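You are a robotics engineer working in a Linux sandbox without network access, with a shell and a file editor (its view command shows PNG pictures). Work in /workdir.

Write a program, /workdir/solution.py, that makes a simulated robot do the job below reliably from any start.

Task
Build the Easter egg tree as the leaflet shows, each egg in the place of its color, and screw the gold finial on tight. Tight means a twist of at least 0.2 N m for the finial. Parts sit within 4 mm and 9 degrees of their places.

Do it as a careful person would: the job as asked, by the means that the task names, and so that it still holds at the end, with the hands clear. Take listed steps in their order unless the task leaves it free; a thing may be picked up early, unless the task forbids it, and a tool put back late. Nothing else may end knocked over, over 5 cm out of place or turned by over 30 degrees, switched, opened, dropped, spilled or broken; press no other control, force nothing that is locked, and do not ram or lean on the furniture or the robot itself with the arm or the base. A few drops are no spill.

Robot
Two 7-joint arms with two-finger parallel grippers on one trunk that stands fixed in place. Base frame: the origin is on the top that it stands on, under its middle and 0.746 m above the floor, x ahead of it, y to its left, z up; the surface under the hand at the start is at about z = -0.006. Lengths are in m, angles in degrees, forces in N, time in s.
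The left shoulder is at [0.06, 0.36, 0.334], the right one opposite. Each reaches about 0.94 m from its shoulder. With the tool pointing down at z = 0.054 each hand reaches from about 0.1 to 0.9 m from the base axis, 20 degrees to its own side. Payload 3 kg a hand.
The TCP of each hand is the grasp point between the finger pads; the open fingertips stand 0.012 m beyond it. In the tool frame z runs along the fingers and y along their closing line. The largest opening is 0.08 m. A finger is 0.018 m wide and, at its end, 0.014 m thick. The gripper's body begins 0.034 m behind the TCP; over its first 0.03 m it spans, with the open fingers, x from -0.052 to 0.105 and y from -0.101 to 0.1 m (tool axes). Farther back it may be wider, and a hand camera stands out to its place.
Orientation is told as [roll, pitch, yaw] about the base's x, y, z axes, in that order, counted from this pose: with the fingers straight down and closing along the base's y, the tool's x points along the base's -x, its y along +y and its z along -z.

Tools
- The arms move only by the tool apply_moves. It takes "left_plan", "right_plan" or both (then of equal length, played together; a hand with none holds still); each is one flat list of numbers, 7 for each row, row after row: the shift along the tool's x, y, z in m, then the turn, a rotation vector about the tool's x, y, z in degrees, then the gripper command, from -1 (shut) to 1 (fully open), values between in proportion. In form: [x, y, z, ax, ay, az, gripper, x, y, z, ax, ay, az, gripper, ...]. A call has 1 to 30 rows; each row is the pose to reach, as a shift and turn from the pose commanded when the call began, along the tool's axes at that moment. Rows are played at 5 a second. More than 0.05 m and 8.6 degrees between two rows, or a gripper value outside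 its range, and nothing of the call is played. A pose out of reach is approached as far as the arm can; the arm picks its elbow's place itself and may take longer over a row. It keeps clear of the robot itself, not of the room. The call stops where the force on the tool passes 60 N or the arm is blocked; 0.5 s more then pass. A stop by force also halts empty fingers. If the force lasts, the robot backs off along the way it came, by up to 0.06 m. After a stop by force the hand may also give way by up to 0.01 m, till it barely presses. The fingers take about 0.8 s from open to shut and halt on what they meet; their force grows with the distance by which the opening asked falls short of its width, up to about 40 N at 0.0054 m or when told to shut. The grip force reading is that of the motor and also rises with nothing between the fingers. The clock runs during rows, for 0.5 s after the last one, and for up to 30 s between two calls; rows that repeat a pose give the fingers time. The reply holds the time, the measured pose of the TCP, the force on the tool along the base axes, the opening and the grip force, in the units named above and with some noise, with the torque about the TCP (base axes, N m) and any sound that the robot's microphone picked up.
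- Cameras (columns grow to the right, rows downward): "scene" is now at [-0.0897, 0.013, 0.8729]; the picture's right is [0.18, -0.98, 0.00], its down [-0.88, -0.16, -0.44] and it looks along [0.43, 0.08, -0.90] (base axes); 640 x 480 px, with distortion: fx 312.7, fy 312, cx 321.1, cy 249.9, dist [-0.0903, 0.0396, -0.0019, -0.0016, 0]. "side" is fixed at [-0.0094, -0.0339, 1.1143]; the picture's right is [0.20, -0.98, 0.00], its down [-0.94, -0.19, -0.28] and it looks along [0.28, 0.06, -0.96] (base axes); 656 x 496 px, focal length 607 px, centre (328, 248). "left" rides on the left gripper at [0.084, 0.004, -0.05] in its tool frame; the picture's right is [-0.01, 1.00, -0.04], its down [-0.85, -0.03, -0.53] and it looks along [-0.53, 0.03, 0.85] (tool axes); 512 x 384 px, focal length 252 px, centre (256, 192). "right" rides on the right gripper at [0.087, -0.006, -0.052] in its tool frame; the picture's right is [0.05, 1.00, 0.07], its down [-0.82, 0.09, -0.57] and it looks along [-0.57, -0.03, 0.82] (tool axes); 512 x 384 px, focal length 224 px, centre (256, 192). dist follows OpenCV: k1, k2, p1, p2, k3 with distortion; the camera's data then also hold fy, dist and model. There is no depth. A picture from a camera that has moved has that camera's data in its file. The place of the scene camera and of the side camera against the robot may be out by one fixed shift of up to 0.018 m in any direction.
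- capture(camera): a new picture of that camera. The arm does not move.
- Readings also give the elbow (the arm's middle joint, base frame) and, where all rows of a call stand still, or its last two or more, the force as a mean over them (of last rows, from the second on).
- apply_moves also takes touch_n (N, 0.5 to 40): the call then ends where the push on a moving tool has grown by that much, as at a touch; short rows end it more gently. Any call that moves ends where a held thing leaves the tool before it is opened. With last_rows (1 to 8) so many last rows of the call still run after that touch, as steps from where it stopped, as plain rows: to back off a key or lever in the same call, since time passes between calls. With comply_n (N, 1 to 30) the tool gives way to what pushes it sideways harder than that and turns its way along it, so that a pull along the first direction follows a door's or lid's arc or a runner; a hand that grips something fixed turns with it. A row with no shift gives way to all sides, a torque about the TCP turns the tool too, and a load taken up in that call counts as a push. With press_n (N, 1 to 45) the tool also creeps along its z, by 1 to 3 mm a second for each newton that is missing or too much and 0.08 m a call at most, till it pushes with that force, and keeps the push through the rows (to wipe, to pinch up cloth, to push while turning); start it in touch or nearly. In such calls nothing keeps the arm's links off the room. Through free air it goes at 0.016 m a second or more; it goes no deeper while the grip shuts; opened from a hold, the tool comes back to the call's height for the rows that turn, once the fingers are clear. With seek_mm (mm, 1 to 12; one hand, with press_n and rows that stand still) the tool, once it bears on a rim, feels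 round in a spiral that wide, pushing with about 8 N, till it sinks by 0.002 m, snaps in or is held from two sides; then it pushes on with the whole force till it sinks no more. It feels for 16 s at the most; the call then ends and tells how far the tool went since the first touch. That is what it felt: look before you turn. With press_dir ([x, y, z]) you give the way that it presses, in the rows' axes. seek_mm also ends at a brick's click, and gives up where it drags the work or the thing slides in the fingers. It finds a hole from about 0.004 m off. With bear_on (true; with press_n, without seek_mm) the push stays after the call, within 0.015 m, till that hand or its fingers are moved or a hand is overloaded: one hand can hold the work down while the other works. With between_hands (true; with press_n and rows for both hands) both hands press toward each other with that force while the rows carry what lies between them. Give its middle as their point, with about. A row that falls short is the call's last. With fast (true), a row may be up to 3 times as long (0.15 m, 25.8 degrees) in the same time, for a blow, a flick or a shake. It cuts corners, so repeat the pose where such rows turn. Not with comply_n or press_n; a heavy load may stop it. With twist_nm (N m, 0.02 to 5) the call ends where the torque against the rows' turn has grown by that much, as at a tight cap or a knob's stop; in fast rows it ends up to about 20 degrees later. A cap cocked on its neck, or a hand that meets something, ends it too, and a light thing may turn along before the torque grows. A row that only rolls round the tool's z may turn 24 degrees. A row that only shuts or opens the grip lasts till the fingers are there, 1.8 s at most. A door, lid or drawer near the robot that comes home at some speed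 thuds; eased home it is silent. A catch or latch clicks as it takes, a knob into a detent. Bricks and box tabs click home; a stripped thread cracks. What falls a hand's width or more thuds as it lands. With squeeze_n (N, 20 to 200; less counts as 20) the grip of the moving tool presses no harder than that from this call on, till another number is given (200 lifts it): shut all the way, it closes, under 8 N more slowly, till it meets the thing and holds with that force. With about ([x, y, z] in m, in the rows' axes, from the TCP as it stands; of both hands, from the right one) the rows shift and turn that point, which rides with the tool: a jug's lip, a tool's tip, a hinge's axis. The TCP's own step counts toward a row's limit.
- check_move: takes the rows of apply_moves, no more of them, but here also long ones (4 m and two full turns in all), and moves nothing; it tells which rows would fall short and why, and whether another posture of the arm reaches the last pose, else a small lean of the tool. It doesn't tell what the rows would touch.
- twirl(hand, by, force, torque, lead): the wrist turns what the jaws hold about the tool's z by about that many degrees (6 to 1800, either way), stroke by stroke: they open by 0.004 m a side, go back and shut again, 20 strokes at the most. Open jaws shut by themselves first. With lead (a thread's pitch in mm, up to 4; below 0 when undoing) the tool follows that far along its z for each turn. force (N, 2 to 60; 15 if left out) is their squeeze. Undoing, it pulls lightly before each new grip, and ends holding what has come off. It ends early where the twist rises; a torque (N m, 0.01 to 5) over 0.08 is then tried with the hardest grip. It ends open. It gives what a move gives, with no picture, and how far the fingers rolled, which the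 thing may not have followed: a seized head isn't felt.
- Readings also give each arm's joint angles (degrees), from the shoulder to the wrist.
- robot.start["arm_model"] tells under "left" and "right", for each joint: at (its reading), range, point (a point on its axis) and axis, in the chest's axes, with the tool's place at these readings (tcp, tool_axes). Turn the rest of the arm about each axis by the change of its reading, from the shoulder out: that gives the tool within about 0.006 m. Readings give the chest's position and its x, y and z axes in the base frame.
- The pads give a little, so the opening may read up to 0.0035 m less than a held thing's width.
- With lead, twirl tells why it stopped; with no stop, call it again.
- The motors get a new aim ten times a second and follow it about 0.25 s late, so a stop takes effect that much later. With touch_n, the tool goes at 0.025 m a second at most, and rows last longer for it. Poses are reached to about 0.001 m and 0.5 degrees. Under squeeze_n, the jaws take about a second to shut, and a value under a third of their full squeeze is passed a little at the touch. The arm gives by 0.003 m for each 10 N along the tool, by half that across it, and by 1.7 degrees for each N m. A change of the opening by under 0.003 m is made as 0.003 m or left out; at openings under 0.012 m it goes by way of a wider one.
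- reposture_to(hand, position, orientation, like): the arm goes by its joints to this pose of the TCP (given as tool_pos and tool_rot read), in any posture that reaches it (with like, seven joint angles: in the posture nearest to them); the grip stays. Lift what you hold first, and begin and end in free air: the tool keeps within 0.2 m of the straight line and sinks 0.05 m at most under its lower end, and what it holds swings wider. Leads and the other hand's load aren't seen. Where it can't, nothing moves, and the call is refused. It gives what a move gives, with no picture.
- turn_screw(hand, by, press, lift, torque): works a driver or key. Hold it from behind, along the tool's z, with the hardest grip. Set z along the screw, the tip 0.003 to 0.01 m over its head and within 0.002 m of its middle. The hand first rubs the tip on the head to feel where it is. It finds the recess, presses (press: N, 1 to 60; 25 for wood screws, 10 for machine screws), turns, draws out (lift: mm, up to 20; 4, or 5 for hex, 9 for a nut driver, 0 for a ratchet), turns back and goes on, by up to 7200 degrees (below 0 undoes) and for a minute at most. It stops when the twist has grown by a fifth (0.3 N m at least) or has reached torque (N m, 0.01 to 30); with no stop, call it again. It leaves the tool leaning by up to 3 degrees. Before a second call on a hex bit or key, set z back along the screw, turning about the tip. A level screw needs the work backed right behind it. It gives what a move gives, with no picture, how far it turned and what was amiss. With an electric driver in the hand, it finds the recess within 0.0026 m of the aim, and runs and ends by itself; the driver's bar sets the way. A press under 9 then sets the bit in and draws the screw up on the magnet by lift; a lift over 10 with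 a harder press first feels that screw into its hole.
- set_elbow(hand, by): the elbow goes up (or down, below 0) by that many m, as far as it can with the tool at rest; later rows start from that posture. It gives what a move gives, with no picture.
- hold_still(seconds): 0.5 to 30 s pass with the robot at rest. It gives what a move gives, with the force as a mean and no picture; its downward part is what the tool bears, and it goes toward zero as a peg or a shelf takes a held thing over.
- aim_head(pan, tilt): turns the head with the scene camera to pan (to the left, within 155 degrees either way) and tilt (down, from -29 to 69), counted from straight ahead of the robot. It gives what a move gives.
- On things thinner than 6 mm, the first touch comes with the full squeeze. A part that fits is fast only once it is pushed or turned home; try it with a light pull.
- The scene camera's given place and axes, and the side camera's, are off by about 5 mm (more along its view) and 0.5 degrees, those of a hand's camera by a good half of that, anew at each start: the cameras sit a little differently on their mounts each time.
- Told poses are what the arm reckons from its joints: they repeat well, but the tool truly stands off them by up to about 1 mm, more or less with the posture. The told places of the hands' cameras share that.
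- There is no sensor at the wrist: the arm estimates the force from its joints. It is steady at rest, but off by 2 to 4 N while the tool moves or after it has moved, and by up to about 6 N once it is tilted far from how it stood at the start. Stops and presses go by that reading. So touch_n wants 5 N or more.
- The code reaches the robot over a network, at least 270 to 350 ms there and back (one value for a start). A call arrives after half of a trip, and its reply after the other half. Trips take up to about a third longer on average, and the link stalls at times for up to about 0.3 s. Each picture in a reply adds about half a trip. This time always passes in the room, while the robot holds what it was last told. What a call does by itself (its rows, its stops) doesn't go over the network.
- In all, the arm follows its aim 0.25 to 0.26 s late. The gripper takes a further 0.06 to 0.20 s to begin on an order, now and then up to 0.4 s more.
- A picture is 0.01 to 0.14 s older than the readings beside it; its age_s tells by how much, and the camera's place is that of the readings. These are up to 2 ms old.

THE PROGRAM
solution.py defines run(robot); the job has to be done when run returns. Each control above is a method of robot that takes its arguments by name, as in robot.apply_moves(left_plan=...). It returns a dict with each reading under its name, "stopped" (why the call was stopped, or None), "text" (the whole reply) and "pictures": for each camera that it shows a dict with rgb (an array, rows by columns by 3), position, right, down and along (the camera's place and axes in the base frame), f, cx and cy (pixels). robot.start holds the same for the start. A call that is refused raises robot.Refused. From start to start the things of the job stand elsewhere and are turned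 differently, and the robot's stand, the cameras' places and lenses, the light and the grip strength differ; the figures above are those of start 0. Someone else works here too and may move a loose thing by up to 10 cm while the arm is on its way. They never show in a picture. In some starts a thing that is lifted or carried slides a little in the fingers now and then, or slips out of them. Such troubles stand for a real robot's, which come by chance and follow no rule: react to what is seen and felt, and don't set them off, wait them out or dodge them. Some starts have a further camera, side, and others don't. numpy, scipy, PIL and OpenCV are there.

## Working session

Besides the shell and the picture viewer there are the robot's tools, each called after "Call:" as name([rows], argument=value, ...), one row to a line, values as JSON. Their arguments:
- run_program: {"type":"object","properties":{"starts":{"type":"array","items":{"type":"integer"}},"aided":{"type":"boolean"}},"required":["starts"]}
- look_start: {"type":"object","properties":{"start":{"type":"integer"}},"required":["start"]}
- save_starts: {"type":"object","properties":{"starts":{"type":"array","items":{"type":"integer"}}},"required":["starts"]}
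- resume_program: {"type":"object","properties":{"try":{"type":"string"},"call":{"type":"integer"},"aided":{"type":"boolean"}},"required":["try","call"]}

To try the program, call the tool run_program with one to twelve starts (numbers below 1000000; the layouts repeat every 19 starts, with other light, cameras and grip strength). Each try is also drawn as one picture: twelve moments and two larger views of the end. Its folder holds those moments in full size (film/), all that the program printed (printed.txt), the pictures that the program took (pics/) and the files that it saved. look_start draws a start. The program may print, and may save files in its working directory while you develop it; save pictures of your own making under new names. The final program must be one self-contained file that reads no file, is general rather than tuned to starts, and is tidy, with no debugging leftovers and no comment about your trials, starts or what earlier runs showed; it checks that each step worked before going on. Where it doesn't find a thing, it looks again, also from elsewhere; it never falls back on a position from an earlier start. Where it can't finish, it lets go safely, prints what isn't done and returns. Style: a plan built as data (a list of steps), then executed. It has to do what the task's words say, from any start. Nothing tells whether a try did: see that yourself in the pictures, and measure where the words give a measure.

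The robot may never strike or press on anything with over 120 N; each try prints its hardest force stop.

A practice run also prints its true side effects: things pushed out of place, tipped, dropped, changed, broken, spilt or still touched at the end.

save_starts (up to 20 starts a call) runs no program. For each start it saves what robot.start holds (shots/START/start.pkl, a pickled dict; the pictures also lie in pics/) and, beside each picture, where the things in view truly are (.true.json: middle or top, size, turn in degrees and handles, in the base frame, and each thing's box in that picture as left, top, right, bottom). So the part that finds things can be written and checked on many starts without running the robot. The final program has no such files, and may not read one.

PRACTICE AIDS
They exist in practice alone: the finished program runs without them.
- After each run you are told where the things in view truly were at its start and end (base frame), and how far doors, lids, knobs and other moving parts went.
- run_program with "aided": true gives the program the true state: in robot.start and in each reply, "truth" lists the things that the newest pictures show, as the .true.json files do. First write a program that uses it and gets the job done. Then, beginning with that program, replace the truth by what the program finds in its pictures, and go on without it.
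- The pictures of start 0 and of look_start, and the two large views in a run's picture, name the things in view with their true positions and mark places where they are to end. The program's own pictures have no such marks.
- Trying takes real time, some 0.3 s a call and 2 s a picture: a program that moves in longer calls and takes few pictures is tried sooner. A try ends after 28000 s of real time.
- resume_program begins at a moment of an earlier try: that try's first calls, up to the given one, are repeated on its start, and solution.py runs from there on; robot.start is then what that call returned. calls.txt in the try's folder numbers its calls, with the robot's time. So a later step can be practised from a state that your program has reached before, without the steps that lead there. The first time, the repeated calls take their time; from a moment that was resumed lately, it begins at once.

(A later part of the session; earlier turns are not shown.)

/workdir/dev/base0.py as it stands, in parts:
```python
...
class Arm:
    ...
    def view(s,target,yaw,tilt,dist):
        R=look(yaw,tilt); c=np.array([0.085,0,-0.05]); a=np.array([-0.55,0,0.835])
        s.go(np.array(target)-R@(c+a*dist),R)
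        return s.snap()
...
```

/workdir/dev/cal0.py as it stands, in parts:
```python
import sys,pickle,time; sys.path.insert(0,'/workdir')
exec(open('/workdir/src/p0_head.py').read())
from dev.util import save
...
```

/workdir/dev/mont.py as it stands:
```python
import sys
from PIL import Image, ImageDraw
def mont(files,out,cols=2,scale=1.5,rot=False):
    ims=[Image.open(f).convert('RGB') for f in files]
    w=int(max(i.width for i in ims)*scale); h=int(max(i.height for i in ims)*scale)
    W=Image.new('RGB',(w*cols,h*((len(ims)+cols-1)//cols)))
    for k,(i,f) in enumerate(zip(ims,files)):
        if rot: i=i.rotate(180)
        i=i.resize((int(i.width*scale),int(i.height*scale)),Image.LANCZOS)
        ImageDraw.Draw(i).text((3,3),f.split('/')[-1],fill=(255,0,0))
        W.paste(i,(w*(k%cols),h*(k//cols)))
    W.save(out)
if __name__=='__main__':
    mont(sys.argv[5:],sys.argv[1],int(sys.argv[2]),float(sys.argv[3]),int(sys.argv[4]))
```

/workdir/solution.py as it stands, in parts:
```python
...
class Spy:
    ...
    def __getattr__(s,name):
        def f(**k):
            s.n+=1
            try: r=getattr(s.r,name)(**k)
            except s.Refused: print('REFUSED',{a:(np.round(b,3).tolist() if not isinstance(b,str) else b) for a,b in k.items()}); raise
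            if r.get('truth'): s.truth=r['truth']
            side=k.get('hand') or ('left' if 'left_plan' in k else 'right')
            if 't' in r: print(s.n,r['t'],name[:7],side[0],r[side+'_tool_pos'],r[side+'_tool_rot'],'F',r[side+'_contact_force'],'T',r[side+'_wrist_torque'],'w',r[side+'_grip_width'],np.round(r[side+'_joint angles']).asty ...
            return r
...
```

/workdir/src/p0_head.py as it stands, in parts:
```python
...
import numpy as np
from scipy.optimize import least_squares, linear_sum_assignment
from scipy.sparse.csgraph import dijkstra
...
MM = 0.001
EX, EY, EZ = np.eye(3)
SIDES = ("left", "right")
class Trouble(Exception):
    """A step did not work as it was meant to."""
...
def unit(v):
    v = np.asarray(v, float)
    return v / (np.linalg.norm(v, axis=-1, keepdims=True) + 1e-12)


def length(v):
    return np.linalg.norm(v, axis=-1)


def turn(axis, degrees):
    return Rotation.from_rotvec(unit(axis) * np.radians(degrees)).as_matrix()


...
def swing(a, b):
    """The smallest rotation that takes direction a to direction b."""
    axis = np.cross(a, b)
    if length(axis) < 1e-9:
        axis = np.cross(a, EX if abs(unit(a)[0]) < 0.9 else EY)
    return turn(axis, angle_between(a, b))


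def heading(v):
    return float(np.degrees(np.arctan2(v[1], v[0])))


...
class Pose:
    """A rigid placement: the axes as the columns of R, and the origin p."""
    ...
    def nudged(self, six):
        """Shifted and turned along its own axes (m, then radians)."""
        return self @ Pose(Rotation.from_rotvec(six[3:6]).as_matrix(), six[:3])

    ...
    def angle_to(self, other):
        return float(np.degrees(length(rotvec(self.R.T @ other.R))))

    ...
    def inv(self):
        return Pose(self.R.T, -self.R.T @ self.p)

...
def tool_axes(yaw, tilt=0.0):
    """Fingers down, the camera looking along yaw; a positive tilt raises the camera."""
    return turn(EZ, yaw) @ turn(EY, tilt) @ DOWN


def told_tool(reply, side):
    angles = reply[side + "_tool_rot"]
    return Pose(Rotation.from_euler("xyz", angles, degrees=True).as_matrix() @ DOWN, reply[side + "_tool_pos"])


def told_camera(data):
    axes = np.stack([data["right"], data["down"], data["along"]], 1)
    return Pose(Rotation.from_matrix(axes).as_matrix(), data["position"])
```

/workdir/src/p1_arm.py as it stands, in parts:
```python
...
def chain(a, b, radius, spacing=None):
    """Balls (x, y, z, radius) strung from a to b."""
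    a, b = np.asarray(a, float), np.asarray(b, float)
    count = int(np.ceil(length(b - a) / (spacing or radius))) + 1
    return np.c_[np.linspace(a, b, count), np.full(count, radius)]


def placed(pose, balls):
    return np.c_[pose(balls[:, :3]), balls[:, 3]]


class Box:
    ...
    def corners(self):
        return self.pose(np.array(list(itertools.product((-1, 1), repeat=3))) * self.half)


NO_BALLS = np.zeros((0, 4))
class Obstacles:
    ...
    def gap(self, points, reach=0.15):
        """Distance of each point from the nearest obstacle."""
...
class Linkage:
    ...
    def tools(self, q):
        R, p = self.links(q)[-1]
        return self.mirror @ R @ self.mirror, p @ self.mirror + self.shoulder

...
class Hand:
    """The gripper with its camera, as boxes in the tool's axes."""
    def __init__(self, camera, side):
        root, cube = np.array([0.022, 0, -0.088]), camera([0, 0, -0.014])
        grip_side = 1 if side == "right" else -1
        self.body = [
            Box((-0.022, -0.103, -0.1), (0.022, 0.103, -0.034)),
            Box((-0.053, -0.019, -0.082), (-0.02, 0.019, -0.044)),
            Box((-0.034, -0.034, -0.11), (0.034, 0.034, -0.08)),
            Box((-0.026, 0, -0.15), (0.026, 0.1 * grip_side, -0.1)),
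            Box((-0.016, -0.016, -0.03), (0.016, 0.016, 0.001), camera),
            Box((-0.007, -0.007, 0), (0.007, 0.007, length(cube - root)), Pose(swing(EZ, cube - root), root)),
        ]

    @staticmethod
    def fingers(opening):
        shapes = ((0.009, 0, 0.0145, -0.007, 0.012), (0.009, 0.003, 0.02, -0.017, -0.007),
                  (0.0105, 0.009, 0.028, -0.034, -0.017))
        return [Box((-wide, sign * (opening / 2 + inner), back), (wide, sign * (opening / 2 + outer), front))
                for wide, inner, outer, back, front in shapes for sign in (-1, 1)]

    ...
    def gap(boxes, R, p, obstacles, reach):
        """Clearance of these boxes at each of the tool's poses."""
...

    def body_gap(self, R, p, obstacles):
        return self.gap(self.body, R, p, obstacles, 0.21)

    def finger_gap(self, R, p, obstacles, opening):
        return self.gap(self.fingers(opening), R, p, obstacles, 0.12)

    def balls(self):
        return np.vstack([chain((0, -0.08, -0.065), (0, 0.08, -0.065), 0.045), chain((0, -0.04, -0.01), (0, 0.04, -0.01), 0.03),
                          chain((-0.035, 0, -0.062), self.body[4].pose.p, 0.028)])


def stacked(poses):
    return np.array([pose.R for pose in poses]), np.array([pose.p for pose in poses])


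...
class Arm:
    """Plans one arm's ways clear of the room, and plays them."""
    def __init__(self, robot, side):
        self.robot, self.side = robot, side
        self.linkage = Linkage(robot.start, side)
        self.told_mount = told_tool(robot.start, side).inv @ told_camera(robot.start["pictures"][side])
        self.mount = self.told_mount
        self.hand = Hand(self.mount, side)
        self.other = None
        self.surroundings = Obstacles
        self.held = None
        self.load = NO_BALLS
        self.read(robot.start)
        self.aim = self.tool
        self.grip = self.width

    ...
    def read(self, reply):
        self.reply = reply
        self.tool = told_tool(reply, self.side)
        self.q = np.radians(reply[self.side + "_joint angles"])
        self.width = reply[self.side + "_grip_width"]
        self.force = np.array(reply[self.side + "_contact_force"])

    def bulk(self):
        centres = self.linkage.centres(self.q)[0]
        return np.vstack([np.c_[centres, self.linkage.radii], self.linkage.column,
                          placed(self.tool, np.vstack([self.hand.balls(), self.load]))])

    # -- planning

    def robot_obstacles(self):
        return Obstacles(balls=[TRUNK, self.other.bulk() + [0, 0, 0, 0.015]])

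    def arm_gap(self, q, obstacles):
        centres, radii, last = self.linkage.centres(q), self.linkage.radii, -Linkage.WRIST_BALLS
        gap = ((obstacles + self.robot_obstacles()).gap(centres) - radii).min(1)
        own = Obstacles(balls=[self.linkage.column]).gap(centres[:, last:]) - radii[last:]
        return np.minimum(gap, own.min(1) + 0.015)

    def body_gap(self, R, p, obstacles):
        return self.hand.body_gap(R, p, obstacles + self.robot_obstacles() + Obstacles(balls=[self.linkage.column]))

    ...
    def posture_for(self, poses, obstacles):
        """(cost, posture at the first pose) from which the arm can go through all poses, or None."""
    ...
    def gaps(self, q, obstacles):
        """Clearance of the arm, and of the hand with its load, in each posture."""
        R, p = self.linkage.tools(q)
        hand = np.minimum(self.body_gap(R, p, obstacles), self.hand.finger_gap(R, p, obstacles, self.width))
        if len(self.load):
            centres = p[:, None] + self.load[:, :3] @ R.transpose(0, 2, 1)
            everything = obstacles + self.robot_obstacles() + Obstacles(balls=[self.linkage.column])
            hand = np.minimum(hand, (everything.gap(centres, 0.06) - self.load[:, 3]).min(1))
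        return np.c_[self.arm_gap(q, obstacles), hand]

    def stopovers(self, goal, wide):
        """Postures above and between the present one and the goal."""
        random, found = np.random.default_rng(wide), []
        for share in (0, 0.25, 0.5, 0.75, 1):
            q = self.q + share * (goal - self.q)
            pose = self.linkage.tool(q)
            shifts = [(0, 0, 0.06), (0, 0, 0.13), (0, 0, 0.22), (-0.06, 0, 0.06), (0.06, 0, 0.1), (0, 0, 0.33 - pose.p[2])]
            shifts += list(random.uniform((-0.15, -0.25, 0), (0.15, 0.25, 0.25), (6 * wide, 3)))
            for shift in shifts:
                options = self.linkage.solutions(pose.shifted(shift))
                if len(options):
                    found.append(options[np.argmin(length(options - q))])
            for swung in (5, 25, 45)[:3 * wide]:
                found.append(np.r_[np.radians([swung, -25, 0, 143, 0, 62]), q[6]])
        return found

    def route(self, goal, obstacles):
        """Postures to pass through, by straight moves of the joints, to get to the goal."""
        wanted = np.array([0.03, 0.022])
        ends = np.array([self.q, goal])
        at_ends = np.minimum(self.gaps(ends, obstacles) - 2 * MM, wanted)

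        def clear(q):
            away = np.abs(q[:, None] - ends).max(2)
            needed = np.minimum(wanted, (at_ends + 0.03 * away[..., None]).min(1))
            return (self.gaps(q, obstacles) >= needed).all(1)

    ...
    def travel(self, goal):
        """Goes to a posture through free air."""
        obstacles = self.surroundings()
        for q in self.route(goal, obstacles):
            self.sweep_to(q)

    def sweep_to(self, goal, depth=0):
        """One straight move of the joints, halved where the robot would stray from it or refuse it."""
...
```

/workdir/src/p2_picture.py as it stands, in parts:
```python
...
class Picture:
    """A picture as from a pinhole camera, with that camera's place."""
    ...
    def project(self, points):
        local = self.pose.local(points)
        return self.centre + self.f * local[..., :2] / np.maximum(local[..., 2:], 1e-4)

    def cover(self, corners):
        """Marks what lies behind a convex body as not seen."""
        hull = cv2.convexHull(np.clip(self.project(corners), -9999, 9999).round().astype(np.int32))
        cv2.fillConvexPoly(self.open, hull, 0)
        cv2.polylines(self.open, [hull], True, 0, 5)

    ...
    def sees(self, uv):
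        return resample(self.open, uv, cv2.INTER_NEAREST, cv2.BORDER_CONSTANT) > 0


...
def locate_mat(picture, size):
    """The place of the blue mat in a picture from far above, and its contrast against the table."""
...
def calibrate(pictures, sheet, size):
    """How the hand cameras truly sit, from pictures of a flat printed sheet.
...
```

View /workdir/view/a.png

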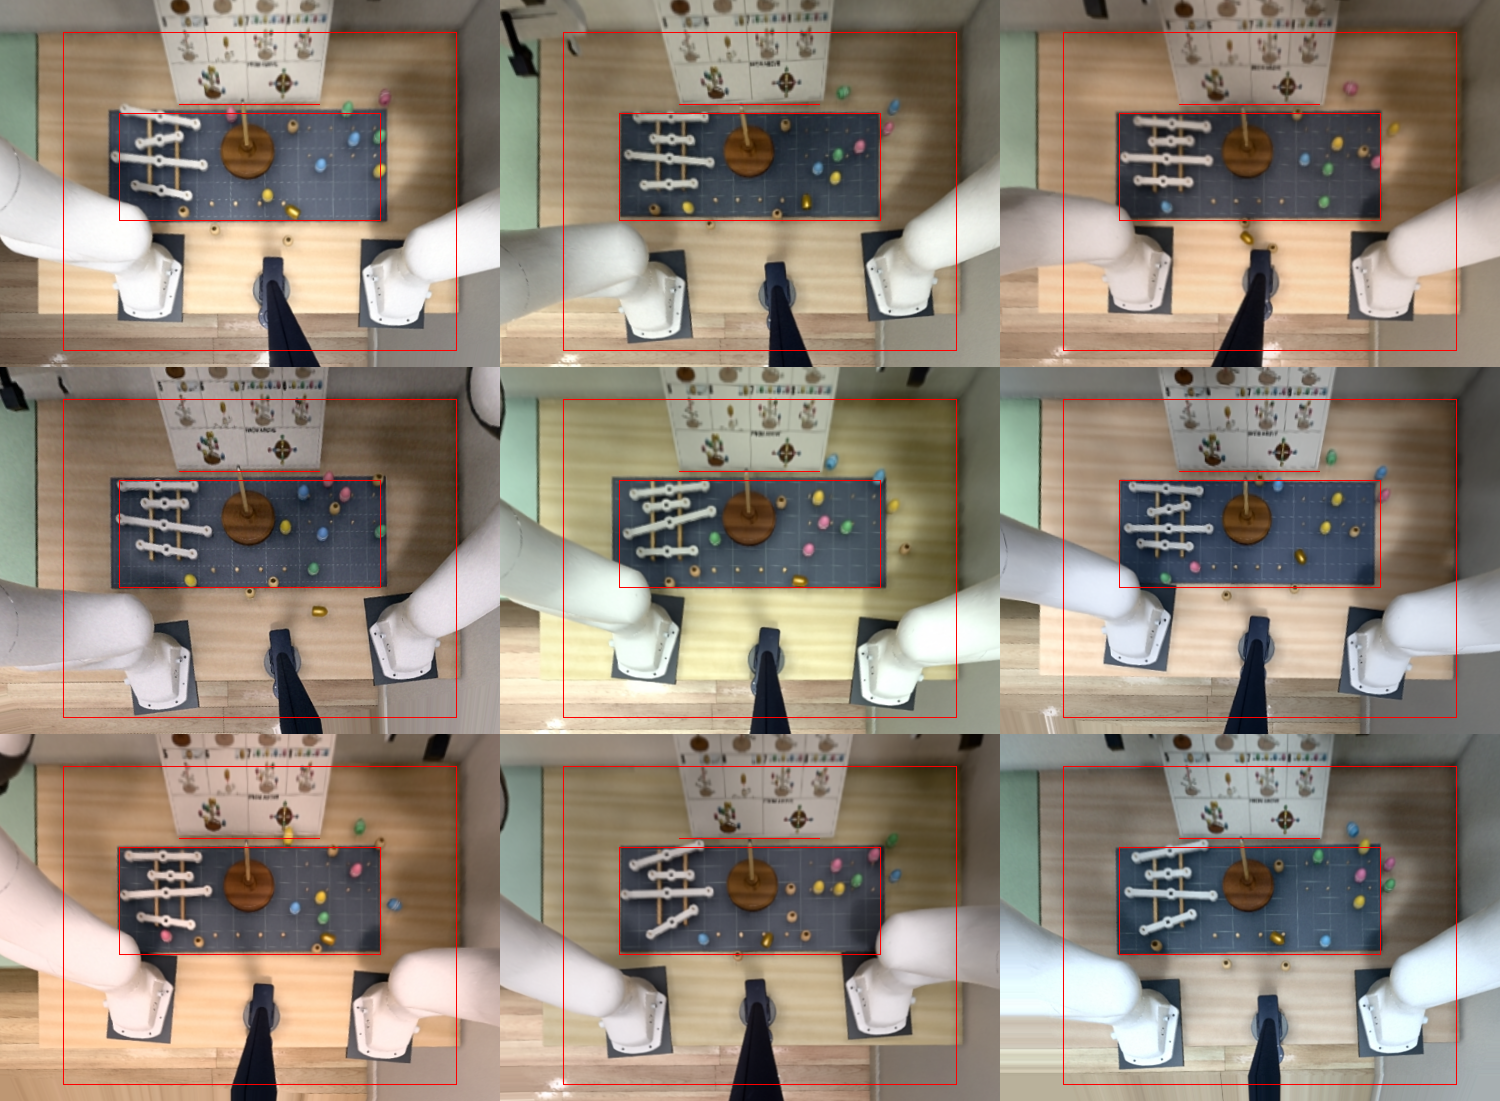

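```bash
cd /workdir && cat > src/p3_shapes.py <<'E'

# ---------------------------------------------------------------- the kit's shapes

def circle(count, phase=0.0):
    angles = (np.arange(count) + phase) * 2 * np.pi / count
    return np.stack([np.cos(angles), np.sin(angles), np.zeros(count)], 1)


def lathe(profile, at=(0, 0, 0), count=48):
    """Points on a round body, from (radius, height) pairs."""
    return np.vstack([circle(count) * radius + height * EZ for radius, height in profile]) + at


def rounded(profile, count=30):
    profile = np.array(profile, float)
    run = np.r_[0, np.cumsum(length(np.diff(profile, axis=0)))]
    return CubicSpline(run, profile)(np.linspace(0, run[-1], count))


def ring_mark(radius, height, normal, sense, count=40):
    """A circular edge on a surface with this (outward, upward) normal: rows of point, direction and normal."""
    around = circle(count)
    return np.c_[around * radius + height * EZ, sense * np.cross(EZ, around), unit(around * normal[0] + normal[1] * EZ)]


def square_mark(half, height, facing):
    """The rim of a square hole."""
    return np.array([[*(out * half + np.cross(EZ, out) * half * share + height * EZ), *(-facing * np.cross(EZ, out)), *(facing * EZ)]
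                     for out in circle(4) for share in np.linspace(-0.6, 0.6, 4)])


def ball_ring(radius, height, size, count, at=(0, 0, 0)):
    return np.c_[circle(count) * radius + height * EZ + at, np.full(count, size)]


class Shape:
    """A rigid form: convex pieces in layers from back to front, edges on its surface, and balls that fill it."""

    def __init__(self, kind, layers, marks, balls, unit_length):
        self.kind = kind
        self.pieces = [(rank, piece * unit_length) for rank, layer in enumerate(layers) for piece in layer]
        self.marks = np.vstack([np.zeros((0, 9)), *marks]) * np.repeat([unit_length, 1, 1], 3)
        self.balls = np.vstack([NO_BALLS, *balls]) * unit_length
        self.skin = np.vstack([piece for _, piece in self.pieces])
        self.reach, self.radius, self.top = self.skin.max(0)
        self.foot = -self.skin[:, 2].min()

    def depth_below(self, R):
        """How far the shape reaches under its origin when it is turned like this."""
        return -(self.skin @ R[2]).min()

    def edges(self, picture, pose, spacing=2.5):
        """The edges in view: points on the shape, their pixels, outward normals there, and which are outline."""
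        seen = picture.pose.inv @ pose
        hulls = [(rank, Hull(piece, seen, picture)) for rank, piece in self.pieces]
        hulls = [(rank, hull) for rank, hull in hulls if len(hull.corners) > 2]
        groups = [(rank, hull, *hull.spread(spacing)) for rank, hull in hulls]
        points, along, normals = np.split(self.marks, 3, axis=1)
        facing = (unit(seen.inv.p - points) * normals).sum(1) > 0.25
        step = unit(picture.project(pose(points + 1e-4 * along)) - picture.project(pose(points)))
        groups.append((0.5, None, points[facing], step[facing, ::-1] * [-1, 1]))
        found = []
        for rank, own, points, normals in groups:
            uv = picture.project(pose(points))
            keep = picture.sees(uv)
            for other_rank, other in hulls:
                if other is not own and other_rank >= rank:
                    keep &= other.outside(uv) > 1.0
            found.append(np.c_[points, uv, normals, np.full(len(uv), own is not None)][keep])
        found = np.vstack(found)
        return found[:, :3], found[:, 3:5], found[:, 5:7], found[:, 7] > 0


class Hull:
    """The outline of a convex piece in a picture."""

    def __init__(self, piece, seen, picture):
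        local = seen(piece)
        ahead = local[:, 2] > 0.015
        uv = picture.centre + picture.f * local[ahead, :2] / local[ahead, 2:]
        order = cv2.convexHull(uv.astype(np.float32), returnPoints=False).ravel() if len(uv) > 2 else []
        self.points, self.depths, self.corners = piece[ahead][order], local[ahead, 2][order], uv[order]
        self.sides = np.roll(self.corners, -1, 0) - self.corners
        self.normals = unit(self.sides[:, ::-1] * [1, -1])

    def outside(self, uv):
        return (uv @ self.normals.T - (self.corners * self.normals).sum(1)).max(1)

    def spread(self, spacing):
        lengths = length(self.sides)
        run = np.cumsum(lengths)
        at = np.arange(spacing / 2, run[-1], max(spacing, run[-1] / 600))
        side = np.searchsorted(run, at)
        after = (side + 1) % len(run)
        rest = (run[side] - at) / lengths[side]
        weights = np.stack([rest / self.depths[side], (1 - rest) / self.depths[after]])[..., None]
        return (weights[0] * self.points[side] + weights[1] * self.points[after]) / weights.sum(0), self.normals[side]


class Kit:
    """The parts' forms, drawn in mm, at the size that the kit is found to have."""

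    MAT = (332, 820, 8)
    PEG_RADII = (126, 103.5, 76, 56)
    COLLAR, PITCH, STUD, BAR = 48, 38, 207, 10
    EGG = ((9.5, -16), (13.2, -10), (15.2, -4), (15.8, 1), (14.8, 9), (11.8, 17), (7, 24), (3, 27), (0, 27.6))
    BEAD = ((8.5, -14), (12.6, -8.5), (15, 0), (12.6, 8.5), (8.5, 14))
    FINIAL = ((9.5, -20), (13, -15), (14.8, -7), (15, 0), (14.6, 8), (12, 17), (7, 23), (3, 25.5), (0, 26))

    def __init__(self, scale):
        self.scale, self.mm = scale, scale * MM
        half = np.array(self.MAT) * (0.5, 0.5, 1)
        self.mat = Shape("mat", [[Box(-half, half * (1, 1, 0)).corners()]], [], [], self.mm)
        self.stand = self.draw_stand()
        self.branches = [self.draw_branch(radius) for radius in self.PEG_RADII]
        egg = rounded(self.EGG)
        stripes = [(middle + sense * 1.2, sense) for middle in (0, 8.5) for sense in (-1, 1)]
        stripes = [ring_mark(np.interp(z, *egg.T[::-1]), z, (1, z / 35), -sense) for z, sense in stripes]
        self.egg = Shape("egg", [[lathe(egg)]], stripes + [ring_mark(3.4, -16, (0, -1), 1, 12)],
                         [[(0, 0, -1, 15.6), (0, 0, 6, 15), (0, 0, 16, 11.5)]], self.mm)
        self.bead = Shape("bead", [[lathe(rounded(self.BEAD))]], [ring_mark(6.7, 14 * up, (0, up), -up, 28) for up in (-1, 1)],
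                          [[(0, 0, 0, 15.5)]], self.mm)
        self.finial = Shape("finial", [[lathe(rounded(self.FINIAL))]], [ring_mark(5, -20, (0, -1), 1, 14)],
                            [[(0, 0, -6, 15), (0, 0, 2, 15), (0, 0, 11, 14.5)]], self.mm)

    def draw_stand(self):
        section = np.array([out * 5.2 + np.cross(EZ, out) * aside for out in circle(4) for aside in (-4, 4)])
        post = [section + height * EZ for height in np.linspace(self.COLLAR, 192, 12)] + [0.8 * section + 197 * EZ]
        layers = [[lathe([(78, 0), (78, 14), (72, 20)], count=96)], [lathe([(17, 20), (17, self.COLLAR)])], [np.vstack(post)],
                  [lathe([(4, 197), (4, 205), (3, self.STUD)])]]
        balls = [ball_ring(radius, 10, 11, int(radius * 0.55)) for radius in (68, 53, 38, 23)]
        balls += [chain((0, 0, 20), (0, 0, 33), 18), chain((0, 0, 50), (0, 0, 201), 6.6)]
        return Shape("stand", layers, [], balls, self.mm)

    def draw_branch(self, radius):
        top, ends = self.BAR / 2, [(-radius, 0, 0), (radius, 0, 0)]
        bar = np.array(list(itertools.product(np.linspace(-radius, radius, 25), (-9.2, 9.2), (-top, top))))
        discs = [lathe([(size, -top), (size, top)], at) for size, at in zip((14, 14, 15.7), [*ends, (0, 0, 0)])]
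        pegs = [lathe([(3.1, top), (3.1, top + 8), (2.1, top + 10)], at, 24) for at in ends]
        balls = [chain((-radius, aside, 0), (radius, aside, 0), 6, 7) for aside in (-3.7, 3.7)]
        balls += [ball_ring(size, 0, 6, 9, at) for size, at in zip((8.6, 8.6, 10), [*ends, (0, 0, 0)])]
        balls += [chain(at + 7 * EZ, at + 12 * EZ, 3.4) for at in ends]
        return Shape("branch", [[bar, *discs], pegs], [square_mark(5.5, up * top, up) for up in (-1, 1)], balls, self.mm)

E
cat > src/p5_bench.py <<'E'

# ---------------------------------------------------------------- the bench

@dataclass(eq=False)
class Thing:
    shape: Shape
    pose: Pose
    colour: np.ndarray = None
    state: str = "loose"  # or "held", "built", "lost"
    views: list = field(default_factory=list)

    def balls(self):
        return placed(self.pose, self.shape.balls)


class Bench:
    """What is known of the work place. The furniture is kept clear of by its distance from the mat."""

    SHEET = np.array([0.42, 0.30])
    TABLE = np.array([(-0.44, -0.61), (0.395, 0.62)])

    def __init__(self, kit, mat):
        self.kit, self.mat = kit, mat
        self.sheet = mat @ Pose(turn(EY, -60) @ turn(EZ, -90), (0.187, 0, -0.004))
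        self.stand = Thing(kit.stand, mat @ Pose(p=35 * kit.mm * EX), state="built")
        self.things = []
        self.surveyed = False

    def furniture(self):
        half, mm, (_, right), (far, _) = np.array(Kit.MAT) * self.kit.mm * (0.5, 0.5, 1), self.kit.mm, *self.TABLE
        boxes = [Box(low, high, self.mat) for low, high in (
            ((-1, -1, -1), (1, 2, -half[2])), (-half, half * (1, 1, 0)), ((far, -1, 0), (1, 2, 2)), ((-1, -1, 0), (1, right, 2)),
            ((far - 0.225, -1, 0.645), (1, 2, 2)), ((far - 0.095, -1, 0.545), (1, 2, 2)))]
        boxes += [Box((-0.13, side * 0.26, -0.03), (0.14, side * 0.46, 0)) for side in (-1, 1)]
        wide, high = self.SHEET * (0.5, 1)
        boxes.append(Box((-wide, 0, -0.12), (wide, high, 0), self.sheet))
        rim = [(-wide, 0, -0.003), (-wide, high, -0.003), (wide, high, -0.003), (wide, 0, -0.003)]
        balls = [placed(self.sheet, chain(a, b, 0.005, 0.01)) for a, b in zip(rim, rim[1:])]
        holders = [chain((-85, y, 6), (145, y, 6), 6, 7) for y in (205, 285)]
        holders += [(-115, y, 5, 6) for y in (-104, -35, 35, 104)]
        holders += [(x, y, 6, 4.5) for x in (23, 102) for y in (-182, -246, -310, -374)]
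        return Obstacles(boxes, balls + [placed(self.mat, np.vstack(holders) * mm)])

    def present(self, without=()):
        return [thing for thing in [self.stand, *self.things] if thing.state in ("loose", "built") and thing not in without]

    def obstacles(self, without=()):
        found = self.furniture() + Obstacles(balls=[thing.balls() for thing in self.present(without)])
        if not self.surveyed:
            found += Obstacles([Box((-1, -1, -1), (1, 1, 0.06), self.mat)], [self.stand.balls() + (0, 0, 0, 0.015)])
        return found

    def floor(self, points):
        """The height of the mat or the table under each point."""
        half = np.array(Kit.MAT) * self.kit.mm * (0.5, 0.5, 1)
        return self.mat.p[2] - half[2] * (np.abs(self.mat.local(points)[..., :2]) > half[:2]).any(-1)

E
cat > src/p6_eyes.py <<'E'

# ---------------------------------------------------------------- looking

def cheapest(options, judge):
    """The best (cost, result) among (cost, details...) options; judge gives a further (cost, result) or None."""
    best = None
    for cost, *details in sorted(options, key=lambda option: option[0]):
        if best and cost + 0.6 >= best[0]:
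            break
        verdict = judge(*details)
        if verdict and (best is None or cost + verdict[0] < best[0]):
            best = cost + verdict[0], verdict[1]
    return best


class Eyes:
    """Takes the pictures, and keeps the bench's record up to date from them."""

    SIGHT = unit((0, -0.17, 1))
    SHEET_VIEWS = ((0, 38, 0), (-35, 42, 0), (0, 50, -65), (0, 70, 0), (35, 42, 0), (0, 50, 65))  # yaw, slope, roll

    def __init__(self, robot, arms):
        self.robot, self.arms = robot, arms
        self.bench = None

    def capture(self, arm):
        data = self.robot.capture(camera=arm.side)["pictures"][arm.side]
        tool = told_camera(data) @ arm.told_mount.inv
        picture = Picture(data, tool @ arm.mount, arm.side)
        for box in Hand.fingers(arm.width) + arm.hand.body[:1]:
            picture.cover(tool(box.corners()))
        return picture

    def aiming(self, arm, point, distance, yaw, slope, roll=0.0):
        """The tool's pose from which its camera has a point well in view."""
        sight = arm.mount.R @ self.SIGHT
        R = tool_axes(yaw, slope - np.degrees(np.arcsin(sight[2]))) @ turn(sight, roll)
        return Pose(R, point - R @ (arm.mount.p + distance * sight))

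    def view_from(self, point, options):
        """Goes to the best of these (cost, arm, pose) vantages and takes a picture there, if there is one."""
        obstacles = self.bench.obstacles()

        def judge(arm, pose):
            if arm.hand_gap([pose], obstacles, arm.width, loaded=True).min() < 0.015:
                return None
            eye = pose(arm.mount.p)
            line = np.linspace(eye, point + 0.04 * unit(eye - point), 12)
            hidden = (obstacles + arm.robot_obstacles()).gap(line).min() < 0.008
            found = arm.posture_for([pose], obstacles)
            return found and (found[0] + 3 * hidden, (arm, pose, found[1]))

        for _ in range(3):
            best = cheapest(options, judge)
            if best is None:
                return None
            arm, pose, q = best[1]
            try:
                arm.travel(q)
                return self.capture(arm)
            except Trouble as trouble:
                print("Looking from elsewhere:", trouble)
                options = [option for option in options if option[1] is not arm or option[2].angle_to(pose) > 25]
        return None

    def look_at(self, point, distance, slope=65, yaw=None, arms=None):
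        """A picture of a point, about so far off and so steeply down, and along yaw if that is given."""
        options = []
        for arm in arms or self.arms:
            aside = 0.8 * max(0.0, -np.sign(arm.linkage.shoulder[1]) * point[1] / 0.2) + 0.3 * arm.parked
            for turned, steeper, farther in itertools.product(range(-180, 180, 20), (0, -15, 15, 30), (0, 0.06, 0.14)):
                cost = aside + abs(steeper) / 25 + farther * 12 + (abs(turned) / 400 if yaw is None else abs(turned) / 20)
                options.append((cost, arm, self.aiming(arm, point, distance + farther, (yaw or 0) + turned, slope + steeper)))
        return self.view_from(point, options)

    def find_mat(self):
        kit = Kit(0.96)
        for pan, tilt in (None, None), (0, 62), (15, 55), (-15, 55):
            if pan is not None:
                self.robot.aim_head(pan=pan, tilt=tilt)
            data = self.robot.capture(camera="scene")["pictures"]["scene"]
            mat, contrast = locate_mat(Picture(data, told_camera(data), "scene"), np.array(Kit.MAT[:2]) * kit.mm)
            if contrast > 0.05:
                self.bench = Bench(kit, mat)
                for arm in self.arms:
                    arm.surroundings = self.bench.obstacles
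                return
        raise Trouble("the mat is not in sight")

    def sheet_pictures(self):
        sheet, pictures = self.bench.sheet, []
        point = sheet((0, 0.16, 0))
        for arm in self.arms:
            for yaw, slope, roll in self.SHEET_VIEWS:
                options = [(4 * (1 - share) + steeper / 20, arm,
                            self.aiming(arm, point, 0.29, heading(-sheet.z) + share * yaw, slope + steeper, share * roll))
                           for share in (1, 0.8, 0.6) for steeper in (0, 8, 16)]
                pictures.append(self.view_from(point, options))
        return [picture for picture in pictures if picture]

E
python - <<'E'
s=open('/workdir/src/p1_arm.py').read()
s=s.replace('''        self.held = None
        self.load = NO_BALLS
''','''        self.load = NO_BALLS
        self.rest = np.radians([-8 if side == "left" else 6, -30, 0, 148, 0, 62, 0])
        self.parked = self.staying = False
''')
s=s.replace('''    def bulk(self):
        centres = self.linkage.centres(self.q)[0]
        return np.vstack([np.c_[centres, self.linkage.radii], self.linkage.column,
                          placed(self.tool, np.vstack([self.hand.balls(), self.load]))])
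''','''    def bulk(self):
        """Balls round the arm where it is to be while the other one works."""
        q = self.q if self.staying else self.rest
        return np.vstack([np.c_[self.linkage.centres(q)[0], self.linkage.radii], self.linkage.column,
                          placed(self.linkage.tool(q), np.vstack([self.hand.balls, self.load]))])
''')
s=s.replace('''            Box((-0.007, -0.007, 0), (0.007, 0.007, length(cube - root)), Pose(swing(EZ, cube - root), root)),
        ]
''','''            Box((-0.007, -0.007, 0), (0.007, 0.007, length(cube - root)), Pose(swing(EZ, cube - root), root)),
        ]
        self.balls = np.vstack([chain((0, -0.08, -0.065), (0, 0.08, -0.065), 0.045), chain((-0.035, 0, -0.062), cube, 0.028),
                                chain((0, -0.04, -0.01), (0, 0.04, -0.01), 0.03)])
''')
a=s.index("    def balls(self):"); b=s.index("def stacked")
s=s[:a].rstrip()+"\n\n\n"+s[b:]
s=s.replace('''    def body_gap(self, R, p, obstacles):
        return self.hand.body_gap(R, p, obstacles + self.robot_obstacles() + Obstacles(balls=[self.linkage.column]))
''','''    def hand_gaps(self, R, p, obstacles, opening, load=NO_BALLS):
        """Clearances of the hand's body, its fingers and its load, at each of the tool's poses."""
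        obstacles = obstacles + self.robot_obstacles() + Obstacles(balls=[self.linkage.column])
        carried = np.ones(len(p))
        if len(load):
            carried = (obstacles.gap(p[:, None] + load[:, :3] @ R.transpose(0, 2, 1), 0.06) - load[:, 3]).min(1)
        return np.c_[self.hand.body_gap(R, p, obstacles), self.hand.finger_gap(R, p, obstacles, opening), carried]
''')
a=s.index("        R, p = self.linkage.tools(q)\n        hand = np.minimum"); b=s.index("    def stopovers")
s=s[:a]+'''        hand = self.hand_gaps(*self.linkage.tools(q), obstacles, self.width, self.load)
        return np.c_[self.arm_gap(q, obstacles), hand]

'''+s[b:]
s=s.replace('"""Clearance of the arm, and of the hand with its load, in each posture."""','"""Clearances of the arm, the hand\'s body, the fingers and the load, in each posture."""')
s=s.replace("wanted = np.array([0.03, 0.022])","wanted = np.array([0.03, 0.022, 0.022, 0.018])")
s=s.replace('''        """Goes to a posture through free air."""
        obstacles = self.surroundings()
        for q in self.route(goal, obstacles):
            self.sweep_to(q)
''','''        """Goes to a posture through free air; the other arm makes room first."""
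        if not self.other.staying:
            self.other.park()
        self.parked = False
        for q in self.route(goal, self.surroundings()):
            self.sweep_to(q)

    def park(self):
        if not self.parked:
            stayed, self.other.staying = self.other.staying, True
            try:
                self.travel(self.rest)
            finally:
                self.other.staying = stayed
            self.parked = True
''')
open('/workdir/src/p1_arm.py','w').write(s)
s=open('/workdir/src/p0_head.py').read()
s=s.replace("from scipy.optimize","from scipy.interpolate import CubicSpline\nfrom scipy.optimize")
open('/workdir/src/p0_head.py','w').write(s)
s=open('/workdir/src/p6_eyes.py').read()
s=s.replace("arm.hand_gap([pose], obstacles, arm.width, loaded=True)","arm.hand_gaps(*stacked([pose]), obstacles, arm.width, arm.load)")
open('/workdir/src/p6_eyes.py','w').write(s)
E
cat > dev/spy.py <<'E'

import pickle,time
LOGF=open('log.txt','w',buffering=1)
def log(*a): print(*a,file=LOGF)
class Spy:
    def __init__(s,r): s.r=r; s.start=r.start; s.Refused=r.Refused; s.truth=r.start.get('truth') or []; s.n=0; s.shots=[]; s.last=r.start; s.tag=''; s.wall=0
    def __getattr__(s,name):
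        def f(**k):
            t0=time.time()
            try: r=getattr(s.r,name)(**k)
            except s.Refused as e: log('REFUSED',name,e,{a:(np.round(b,3).tolist() if not isinstance(b,str) else b) for a,b in k.items()}); raise
            s.wall+=time.time()-t0; s.n+=1
            if r.get('truth'): s.truth=r['truth']
            side=k.get('hand') or ('left' if 'left_plan' in k else 'right')
            if name=='capture':
                c=k['camera']; s.shots.append(dict(tag=s.tag,n=s.n,cam=c,data=r['pictures'][c],width=s.last.get(c+'_grip_width'),truth=r.get('truth'))); log(s.n,'capture',c,'#%d'%(len(s.shots)-1))
            elif 't' in r:
                s.last=r
                log(s.n,r['t'],name[:5],side[0],r[side+'_tool_pos'],r[side+'_tool_rot'],'F',r[side+'_contact_force'],'w',r[side+'_grip_width'],np.round(r[side+'_joint angles']).astype(int).tolist() if name[0]=='r' else '',[l[:150].replace("the force on the tool changed by as much as was asked; the commanded pose now lies on the row's line, as far along as th",'touch') for l in r['text'].split('\n') if not l.startswith(('left_','right_','chest','head','t:','left joints','right joints','stops so'))] or '')
            else: log(s.n,name,r['text'][:200])
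            return r
        return f
E
cat > dev/collect.py <<'E'
def run(robot):
    robot=Spy(robot); t0=time.time()
    arms=[Arm(robot,s) for s in SIDES]; arms[0].other,arms[1].other=arms[::-1]
    E=Eyes(robot,arms); E.find_mat(); B=E.bench
    try:
        robot.tag='cal'; pics=E.sheet_pictures(); t=time.time()
        fix,doubt,plane=calibrate(pics,B.sheet,B.SHEET); print(len(pics),{k:np.r_[v[:3]*1000,np.degrees(v[3:])].round(2).tolist() for k,v in fix.items()},doubt,time.time()-t)
        for a in arms: a.mount=a.told_mount.nudged(fix[a.side])
        robot.tag='survey'
        for x,y in ((0.12,-0.4),(-0.14,-0.36),(0.1,-0.2),(-0.2,-0.14),(-0.2,0.1),(-0.1,0.32),(0.08,0.32),(0.1,0.14)): E.look_at(B.mat((x,y,0)),0.3,68)
        robot.tag='post'
        for yaw in (-70,-20,20,70): E.look_at(B.stand.pose((0,0,0.16)),0.16,45,heading(B.mat.x)+yaw,[arms[yaw>0]])
        robot.tag='close'
        T=robot.start['truth']; pick=[t for t in T if t['tilt']>20][:2]+[t for t in T if 'bead' in t['name']][1:3]+[t for t in T if 'egg' in t['name'] and t['tilt']<5][1:3]
        for t in sorted(pick,key=lambda t:t['centre'][1]): E.look_at(np.array(t['centre']),0.16,50)
    finally:
        pickle.dump(dict(start=robot.start,shots=robot.shots),open('shots.pkl','wb')); print('wall',time.time()-t0,'robot',robot.wall,robot.n)
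E
cat src/p*.py dev/spy.py dev/collect.py > solution.py; python -c "import solution"; rm -f log.txt
```

```text
(no output)
```

Call:
run_program(starts=[0], aided=true)

```text
start 0: the program ran to its end; ended at 128 s after 63 calls; force stops 0; side effects: none; picture: runs/017_start0/film.png
truly, at the start (base frame, m): longest branch middle [0.361, 0.333, 0.024], turned 86.0 degrees; spacer bead middle [0.472, -0.049, 0.016], turned -168.0 degrees; pink peg egg middle [0.499, 0.13, 0.024], turned 79.0 degrees; blue peg egg middle [0.437, -0.224, 0.024], turned -119.0 degrees; long branch middle [0.488, 0.333, 0.024], turned 80.0 degrees; spacer bead middle [0.218, 0.259, 0.016], turned -115.0 degrees; yellow peg egg middle [0.269, 0.018, 0.024], turned 102.0 degrees; green peg egg middle [0.446, -0.298, 0.024], turned 145.0 degrees; short branch middle [0.275, 0.324, 0.024], turned 80.0 degrees; spacer bead middle [0.17, 0.17, 0.008], turned 75.0 degrees; blue peg egg middle [0.36, -0.131, 0.024], turned -44.0 degrees; pink peg egg middle [0.572, -0.314, 0.009], turned 101.0 degrees; shortest branch middle [0.421, 0.334, 0.024], turned 102.0 degrees; spacer bead middle [0.144, -0.044, 0.008], turned 6.0 degrees; green peg egg middle [0.522, -0.203, 0.024], turned -56.0 degrees; yellow peg egg middle [0.348, -0.3, 0.024], turned -141.0 degrees
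truly, at the end (base frame, m): longest branch middle [0.361, 0.333, 0.024], turned 86.0 degrees; spacer bead middle [0.472, -0.049, 0.016], turned -168.0 degrees; pink peg egg middle [0.499, 0.13, 0.024], turned 79.0 degrees; blue peg egg middle [0.437, -0.224, 0.024], turned -119.0 degrees; long branch middle [0.488, 0.333, 0.024], turned 80.0 degrees; spacer bead middle [0.218, 0.259, 0.016], turned -115.0 degrees; yellow peg egg middle [0.269, 0.018, 0.024], turned 102.0 degrees; green peg egg middle [0.446, -0.298, 0.024], turned 145.0 degrees; short branch middle [0.275, 0.324, 0.024], turned 80.0 degrees; spacer bead middle [0.17, 0.17, 0.008], turned 75.0 degrees; blue peg egg middle [0.36, -0.131, 0.024], turned -44.0 degrees; pink peg egg middle [0.572, -0.314, 0.009], turned 101.0 degrees; shortest branch middle [0.421, 0.334, 0.024], turned 102.0 degrees; spacer bead middle [0.144, -0.044, 0.008], turned 6.0 degrees; green peg egg middle [0.522, -0.203, 0.024], turned -56.0 degrees; yellow peg egg middle [0.348, -0.3, 0.024], turned -141.0 degrees
10 {'left': [-1.93, -6.92, 41.6, 0.18, -0.03, -0.2], 'right': [1.06, -5.76, 35.13, -0.06, 0.11, -0.3]} {'left': np.float64(0.0031673372117438222), 'right': np.float64(0.0032499495589440445)} 0.7092337608337402
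wall 87.63798904418945 robot 72.520667552948 63
```

```bash
cd /workdir && python dev/mont.py view/a.png 5 0.62 1 $(ls runs/017_start0/pics/*.png | grep -v -E '000_|scene|side' | head -25); python -c "
import pickle,numpy as np
f=pickle.load(open('dev/cal0.pkl','rb'))[0]; print({k:np.r_[v[:3]*1000,np.degrees(v[3:])].round(2).tolist() for k,v in f.items()})"; grep -v capture runs/017_start0/log.txt | sed 's/F \[.*\] w//' | head -24
```

```text
{'left': [-2.07, -0.65, 3.34, 0.14, -0.05, 0.02], 'right': [1.57, 0.94, -4.48, -0.05, -0.03, -0.08]}
2 3.1 repos r [0.4368, -0.3208, 0.3344] [0.1, 0.0, 6.0]  0.0799 [6, -30, 0, 148, 0, 62, 0] 
3 5.7 repos l [0.5139, 0.0596, 0.3104] [0.2, -29.5, 2.0]  0.0799 [26, -7, 10, 137, -34, 30, 64] 
5 9.1 repos l [0.5379, 0.1306, 0.3195] [0.0, -25.7, -33.1]  0.0799 [28, -11, -3, 143, 7, 23, -13] 
7 12.8 repos l [0.5297, 0.1167, 0.3184] [-36.6, 0.6, 59.7]  0.0799 [28, -12, 1, 149, 13, 6, 76] 
9 15.6 repos l [0.5586, -0.0039, 0.319] [0.2, -25.6, 37.0]  0.0799 [40, 10, 2, 110, -30, 59, 95] 
11 19.2 repos l [0.526, 0.0114, 0.3072] [34.6, 4.3, -54.6]  0.0799 [39, 7, 8, 116, -41, 62, 12] 
13 22.2 repos l [0.4356, 0.4133, 0.3346] [0.1, -0.2, 7.9]  0.0799 [-8, -30, 0, 148, 0, 62, 0] 
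14 24.9 repos r [0.5168, 0.0936, 0.3047] [-0.1, -26.3, 1.8]  0.0799 [44, 10, 4, 115, -31, 40, 67] 
16 27.5 repos r [0.5585, 0.1568, 0.313] [0.1, -22.5, -33.1]  0.0799 [50, 30, 2, 80, -25, 69, 94] 
18 31.7 repos r [0.5792, 0.0484, 0.3461] [-25.1, 3.4, 39.1]  0.0799 [31, 24, 18, 86, -32, 81, 16] 
19 33.6 repos r [0.5734, 0.1394, 0.3261] [-21.1, 16.1, 59.0]  0.0799 [38, 45, 23, 55, -38, 98, -5] 
21 36.7 repos r [0.5454, 0.087, 0.3301] [-6.9, -12.5, 49.9]  0.0799 [31, 13, 14, 106, -12, 49, 2] 
22 38.3 repos r [0.5411, 0.0247, 0.3135] [-0.1, -22.6, 37.1]  0.0799 [26, 4, 12, 125, -3, 29, 4] 
24 42.0 repos r [0.5381, 0.0378, 0.315] [37.1, 2.8, -53.8]  0.0799 [32, 3, 8, 133, -1, 7, 96] 
26 47.1 repos r [0.4698, -0.3069, 0.253] [-0.2, 3.8, 0.0]  0.0799 [14, -15, -6, 147, -2, 52, 9] 
28 50.1 repos r [0.3404, -0.2756, 0.2406] [0.1, 33.5, 0.0]  0.0799 [17, -16, -4, 149, 6, 80, 10] 
30 53.3 repos r [0.443, -0.1068, 0.2536] [-0.1, 3.7, 0.0]  0.0799 [30, -8, 3, 139, 3, 52, 31] 
32 57.1 repos r [0.2005, -0.0508, 0.2556] [0.0, 18.7, 20.2]  0.0799 [45, -23, 14, 152, 18, 67, 28] 
34 61.5 repos r [0.4378, -0.3195, 0.3344] [0.0, 0.0, 5.9]  0.0799 [6, -30, 0, 148, 0, 62, 0] 
35 63.6 repos l [0.1848, 0.1352, 0.2691] [0.3, 15.0, -39.8]  0.0799 [27, -47, 31, 162, 24, 78, -2] 
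37 68.4 repos l [0.2926, 0.3715, 0.2695] [0.0, 15.1, 0.1]  0.0799 [60, -79, -56, 162, -44, 101, 46] 
39 72.2 repos l [0.4017, 0.3779, 0.2669] [0.3, 0.4, 0.1]  0.0799 [6, -32, -10, 160, -7, 53, 2] 
41 75.2 repos l [0.4274, 0.1984, 0.267] [0.4, 0.3, 0.1]  0.0799 [20, -20, 4, 150, 1, 50, 23] 
43 79.5 repos l [0.3733, 0.1398, 0.2726] [0.0, -37.5, -67.7]  0.0799 [14, -36, 21, 167, 71, 33, -91] 
```

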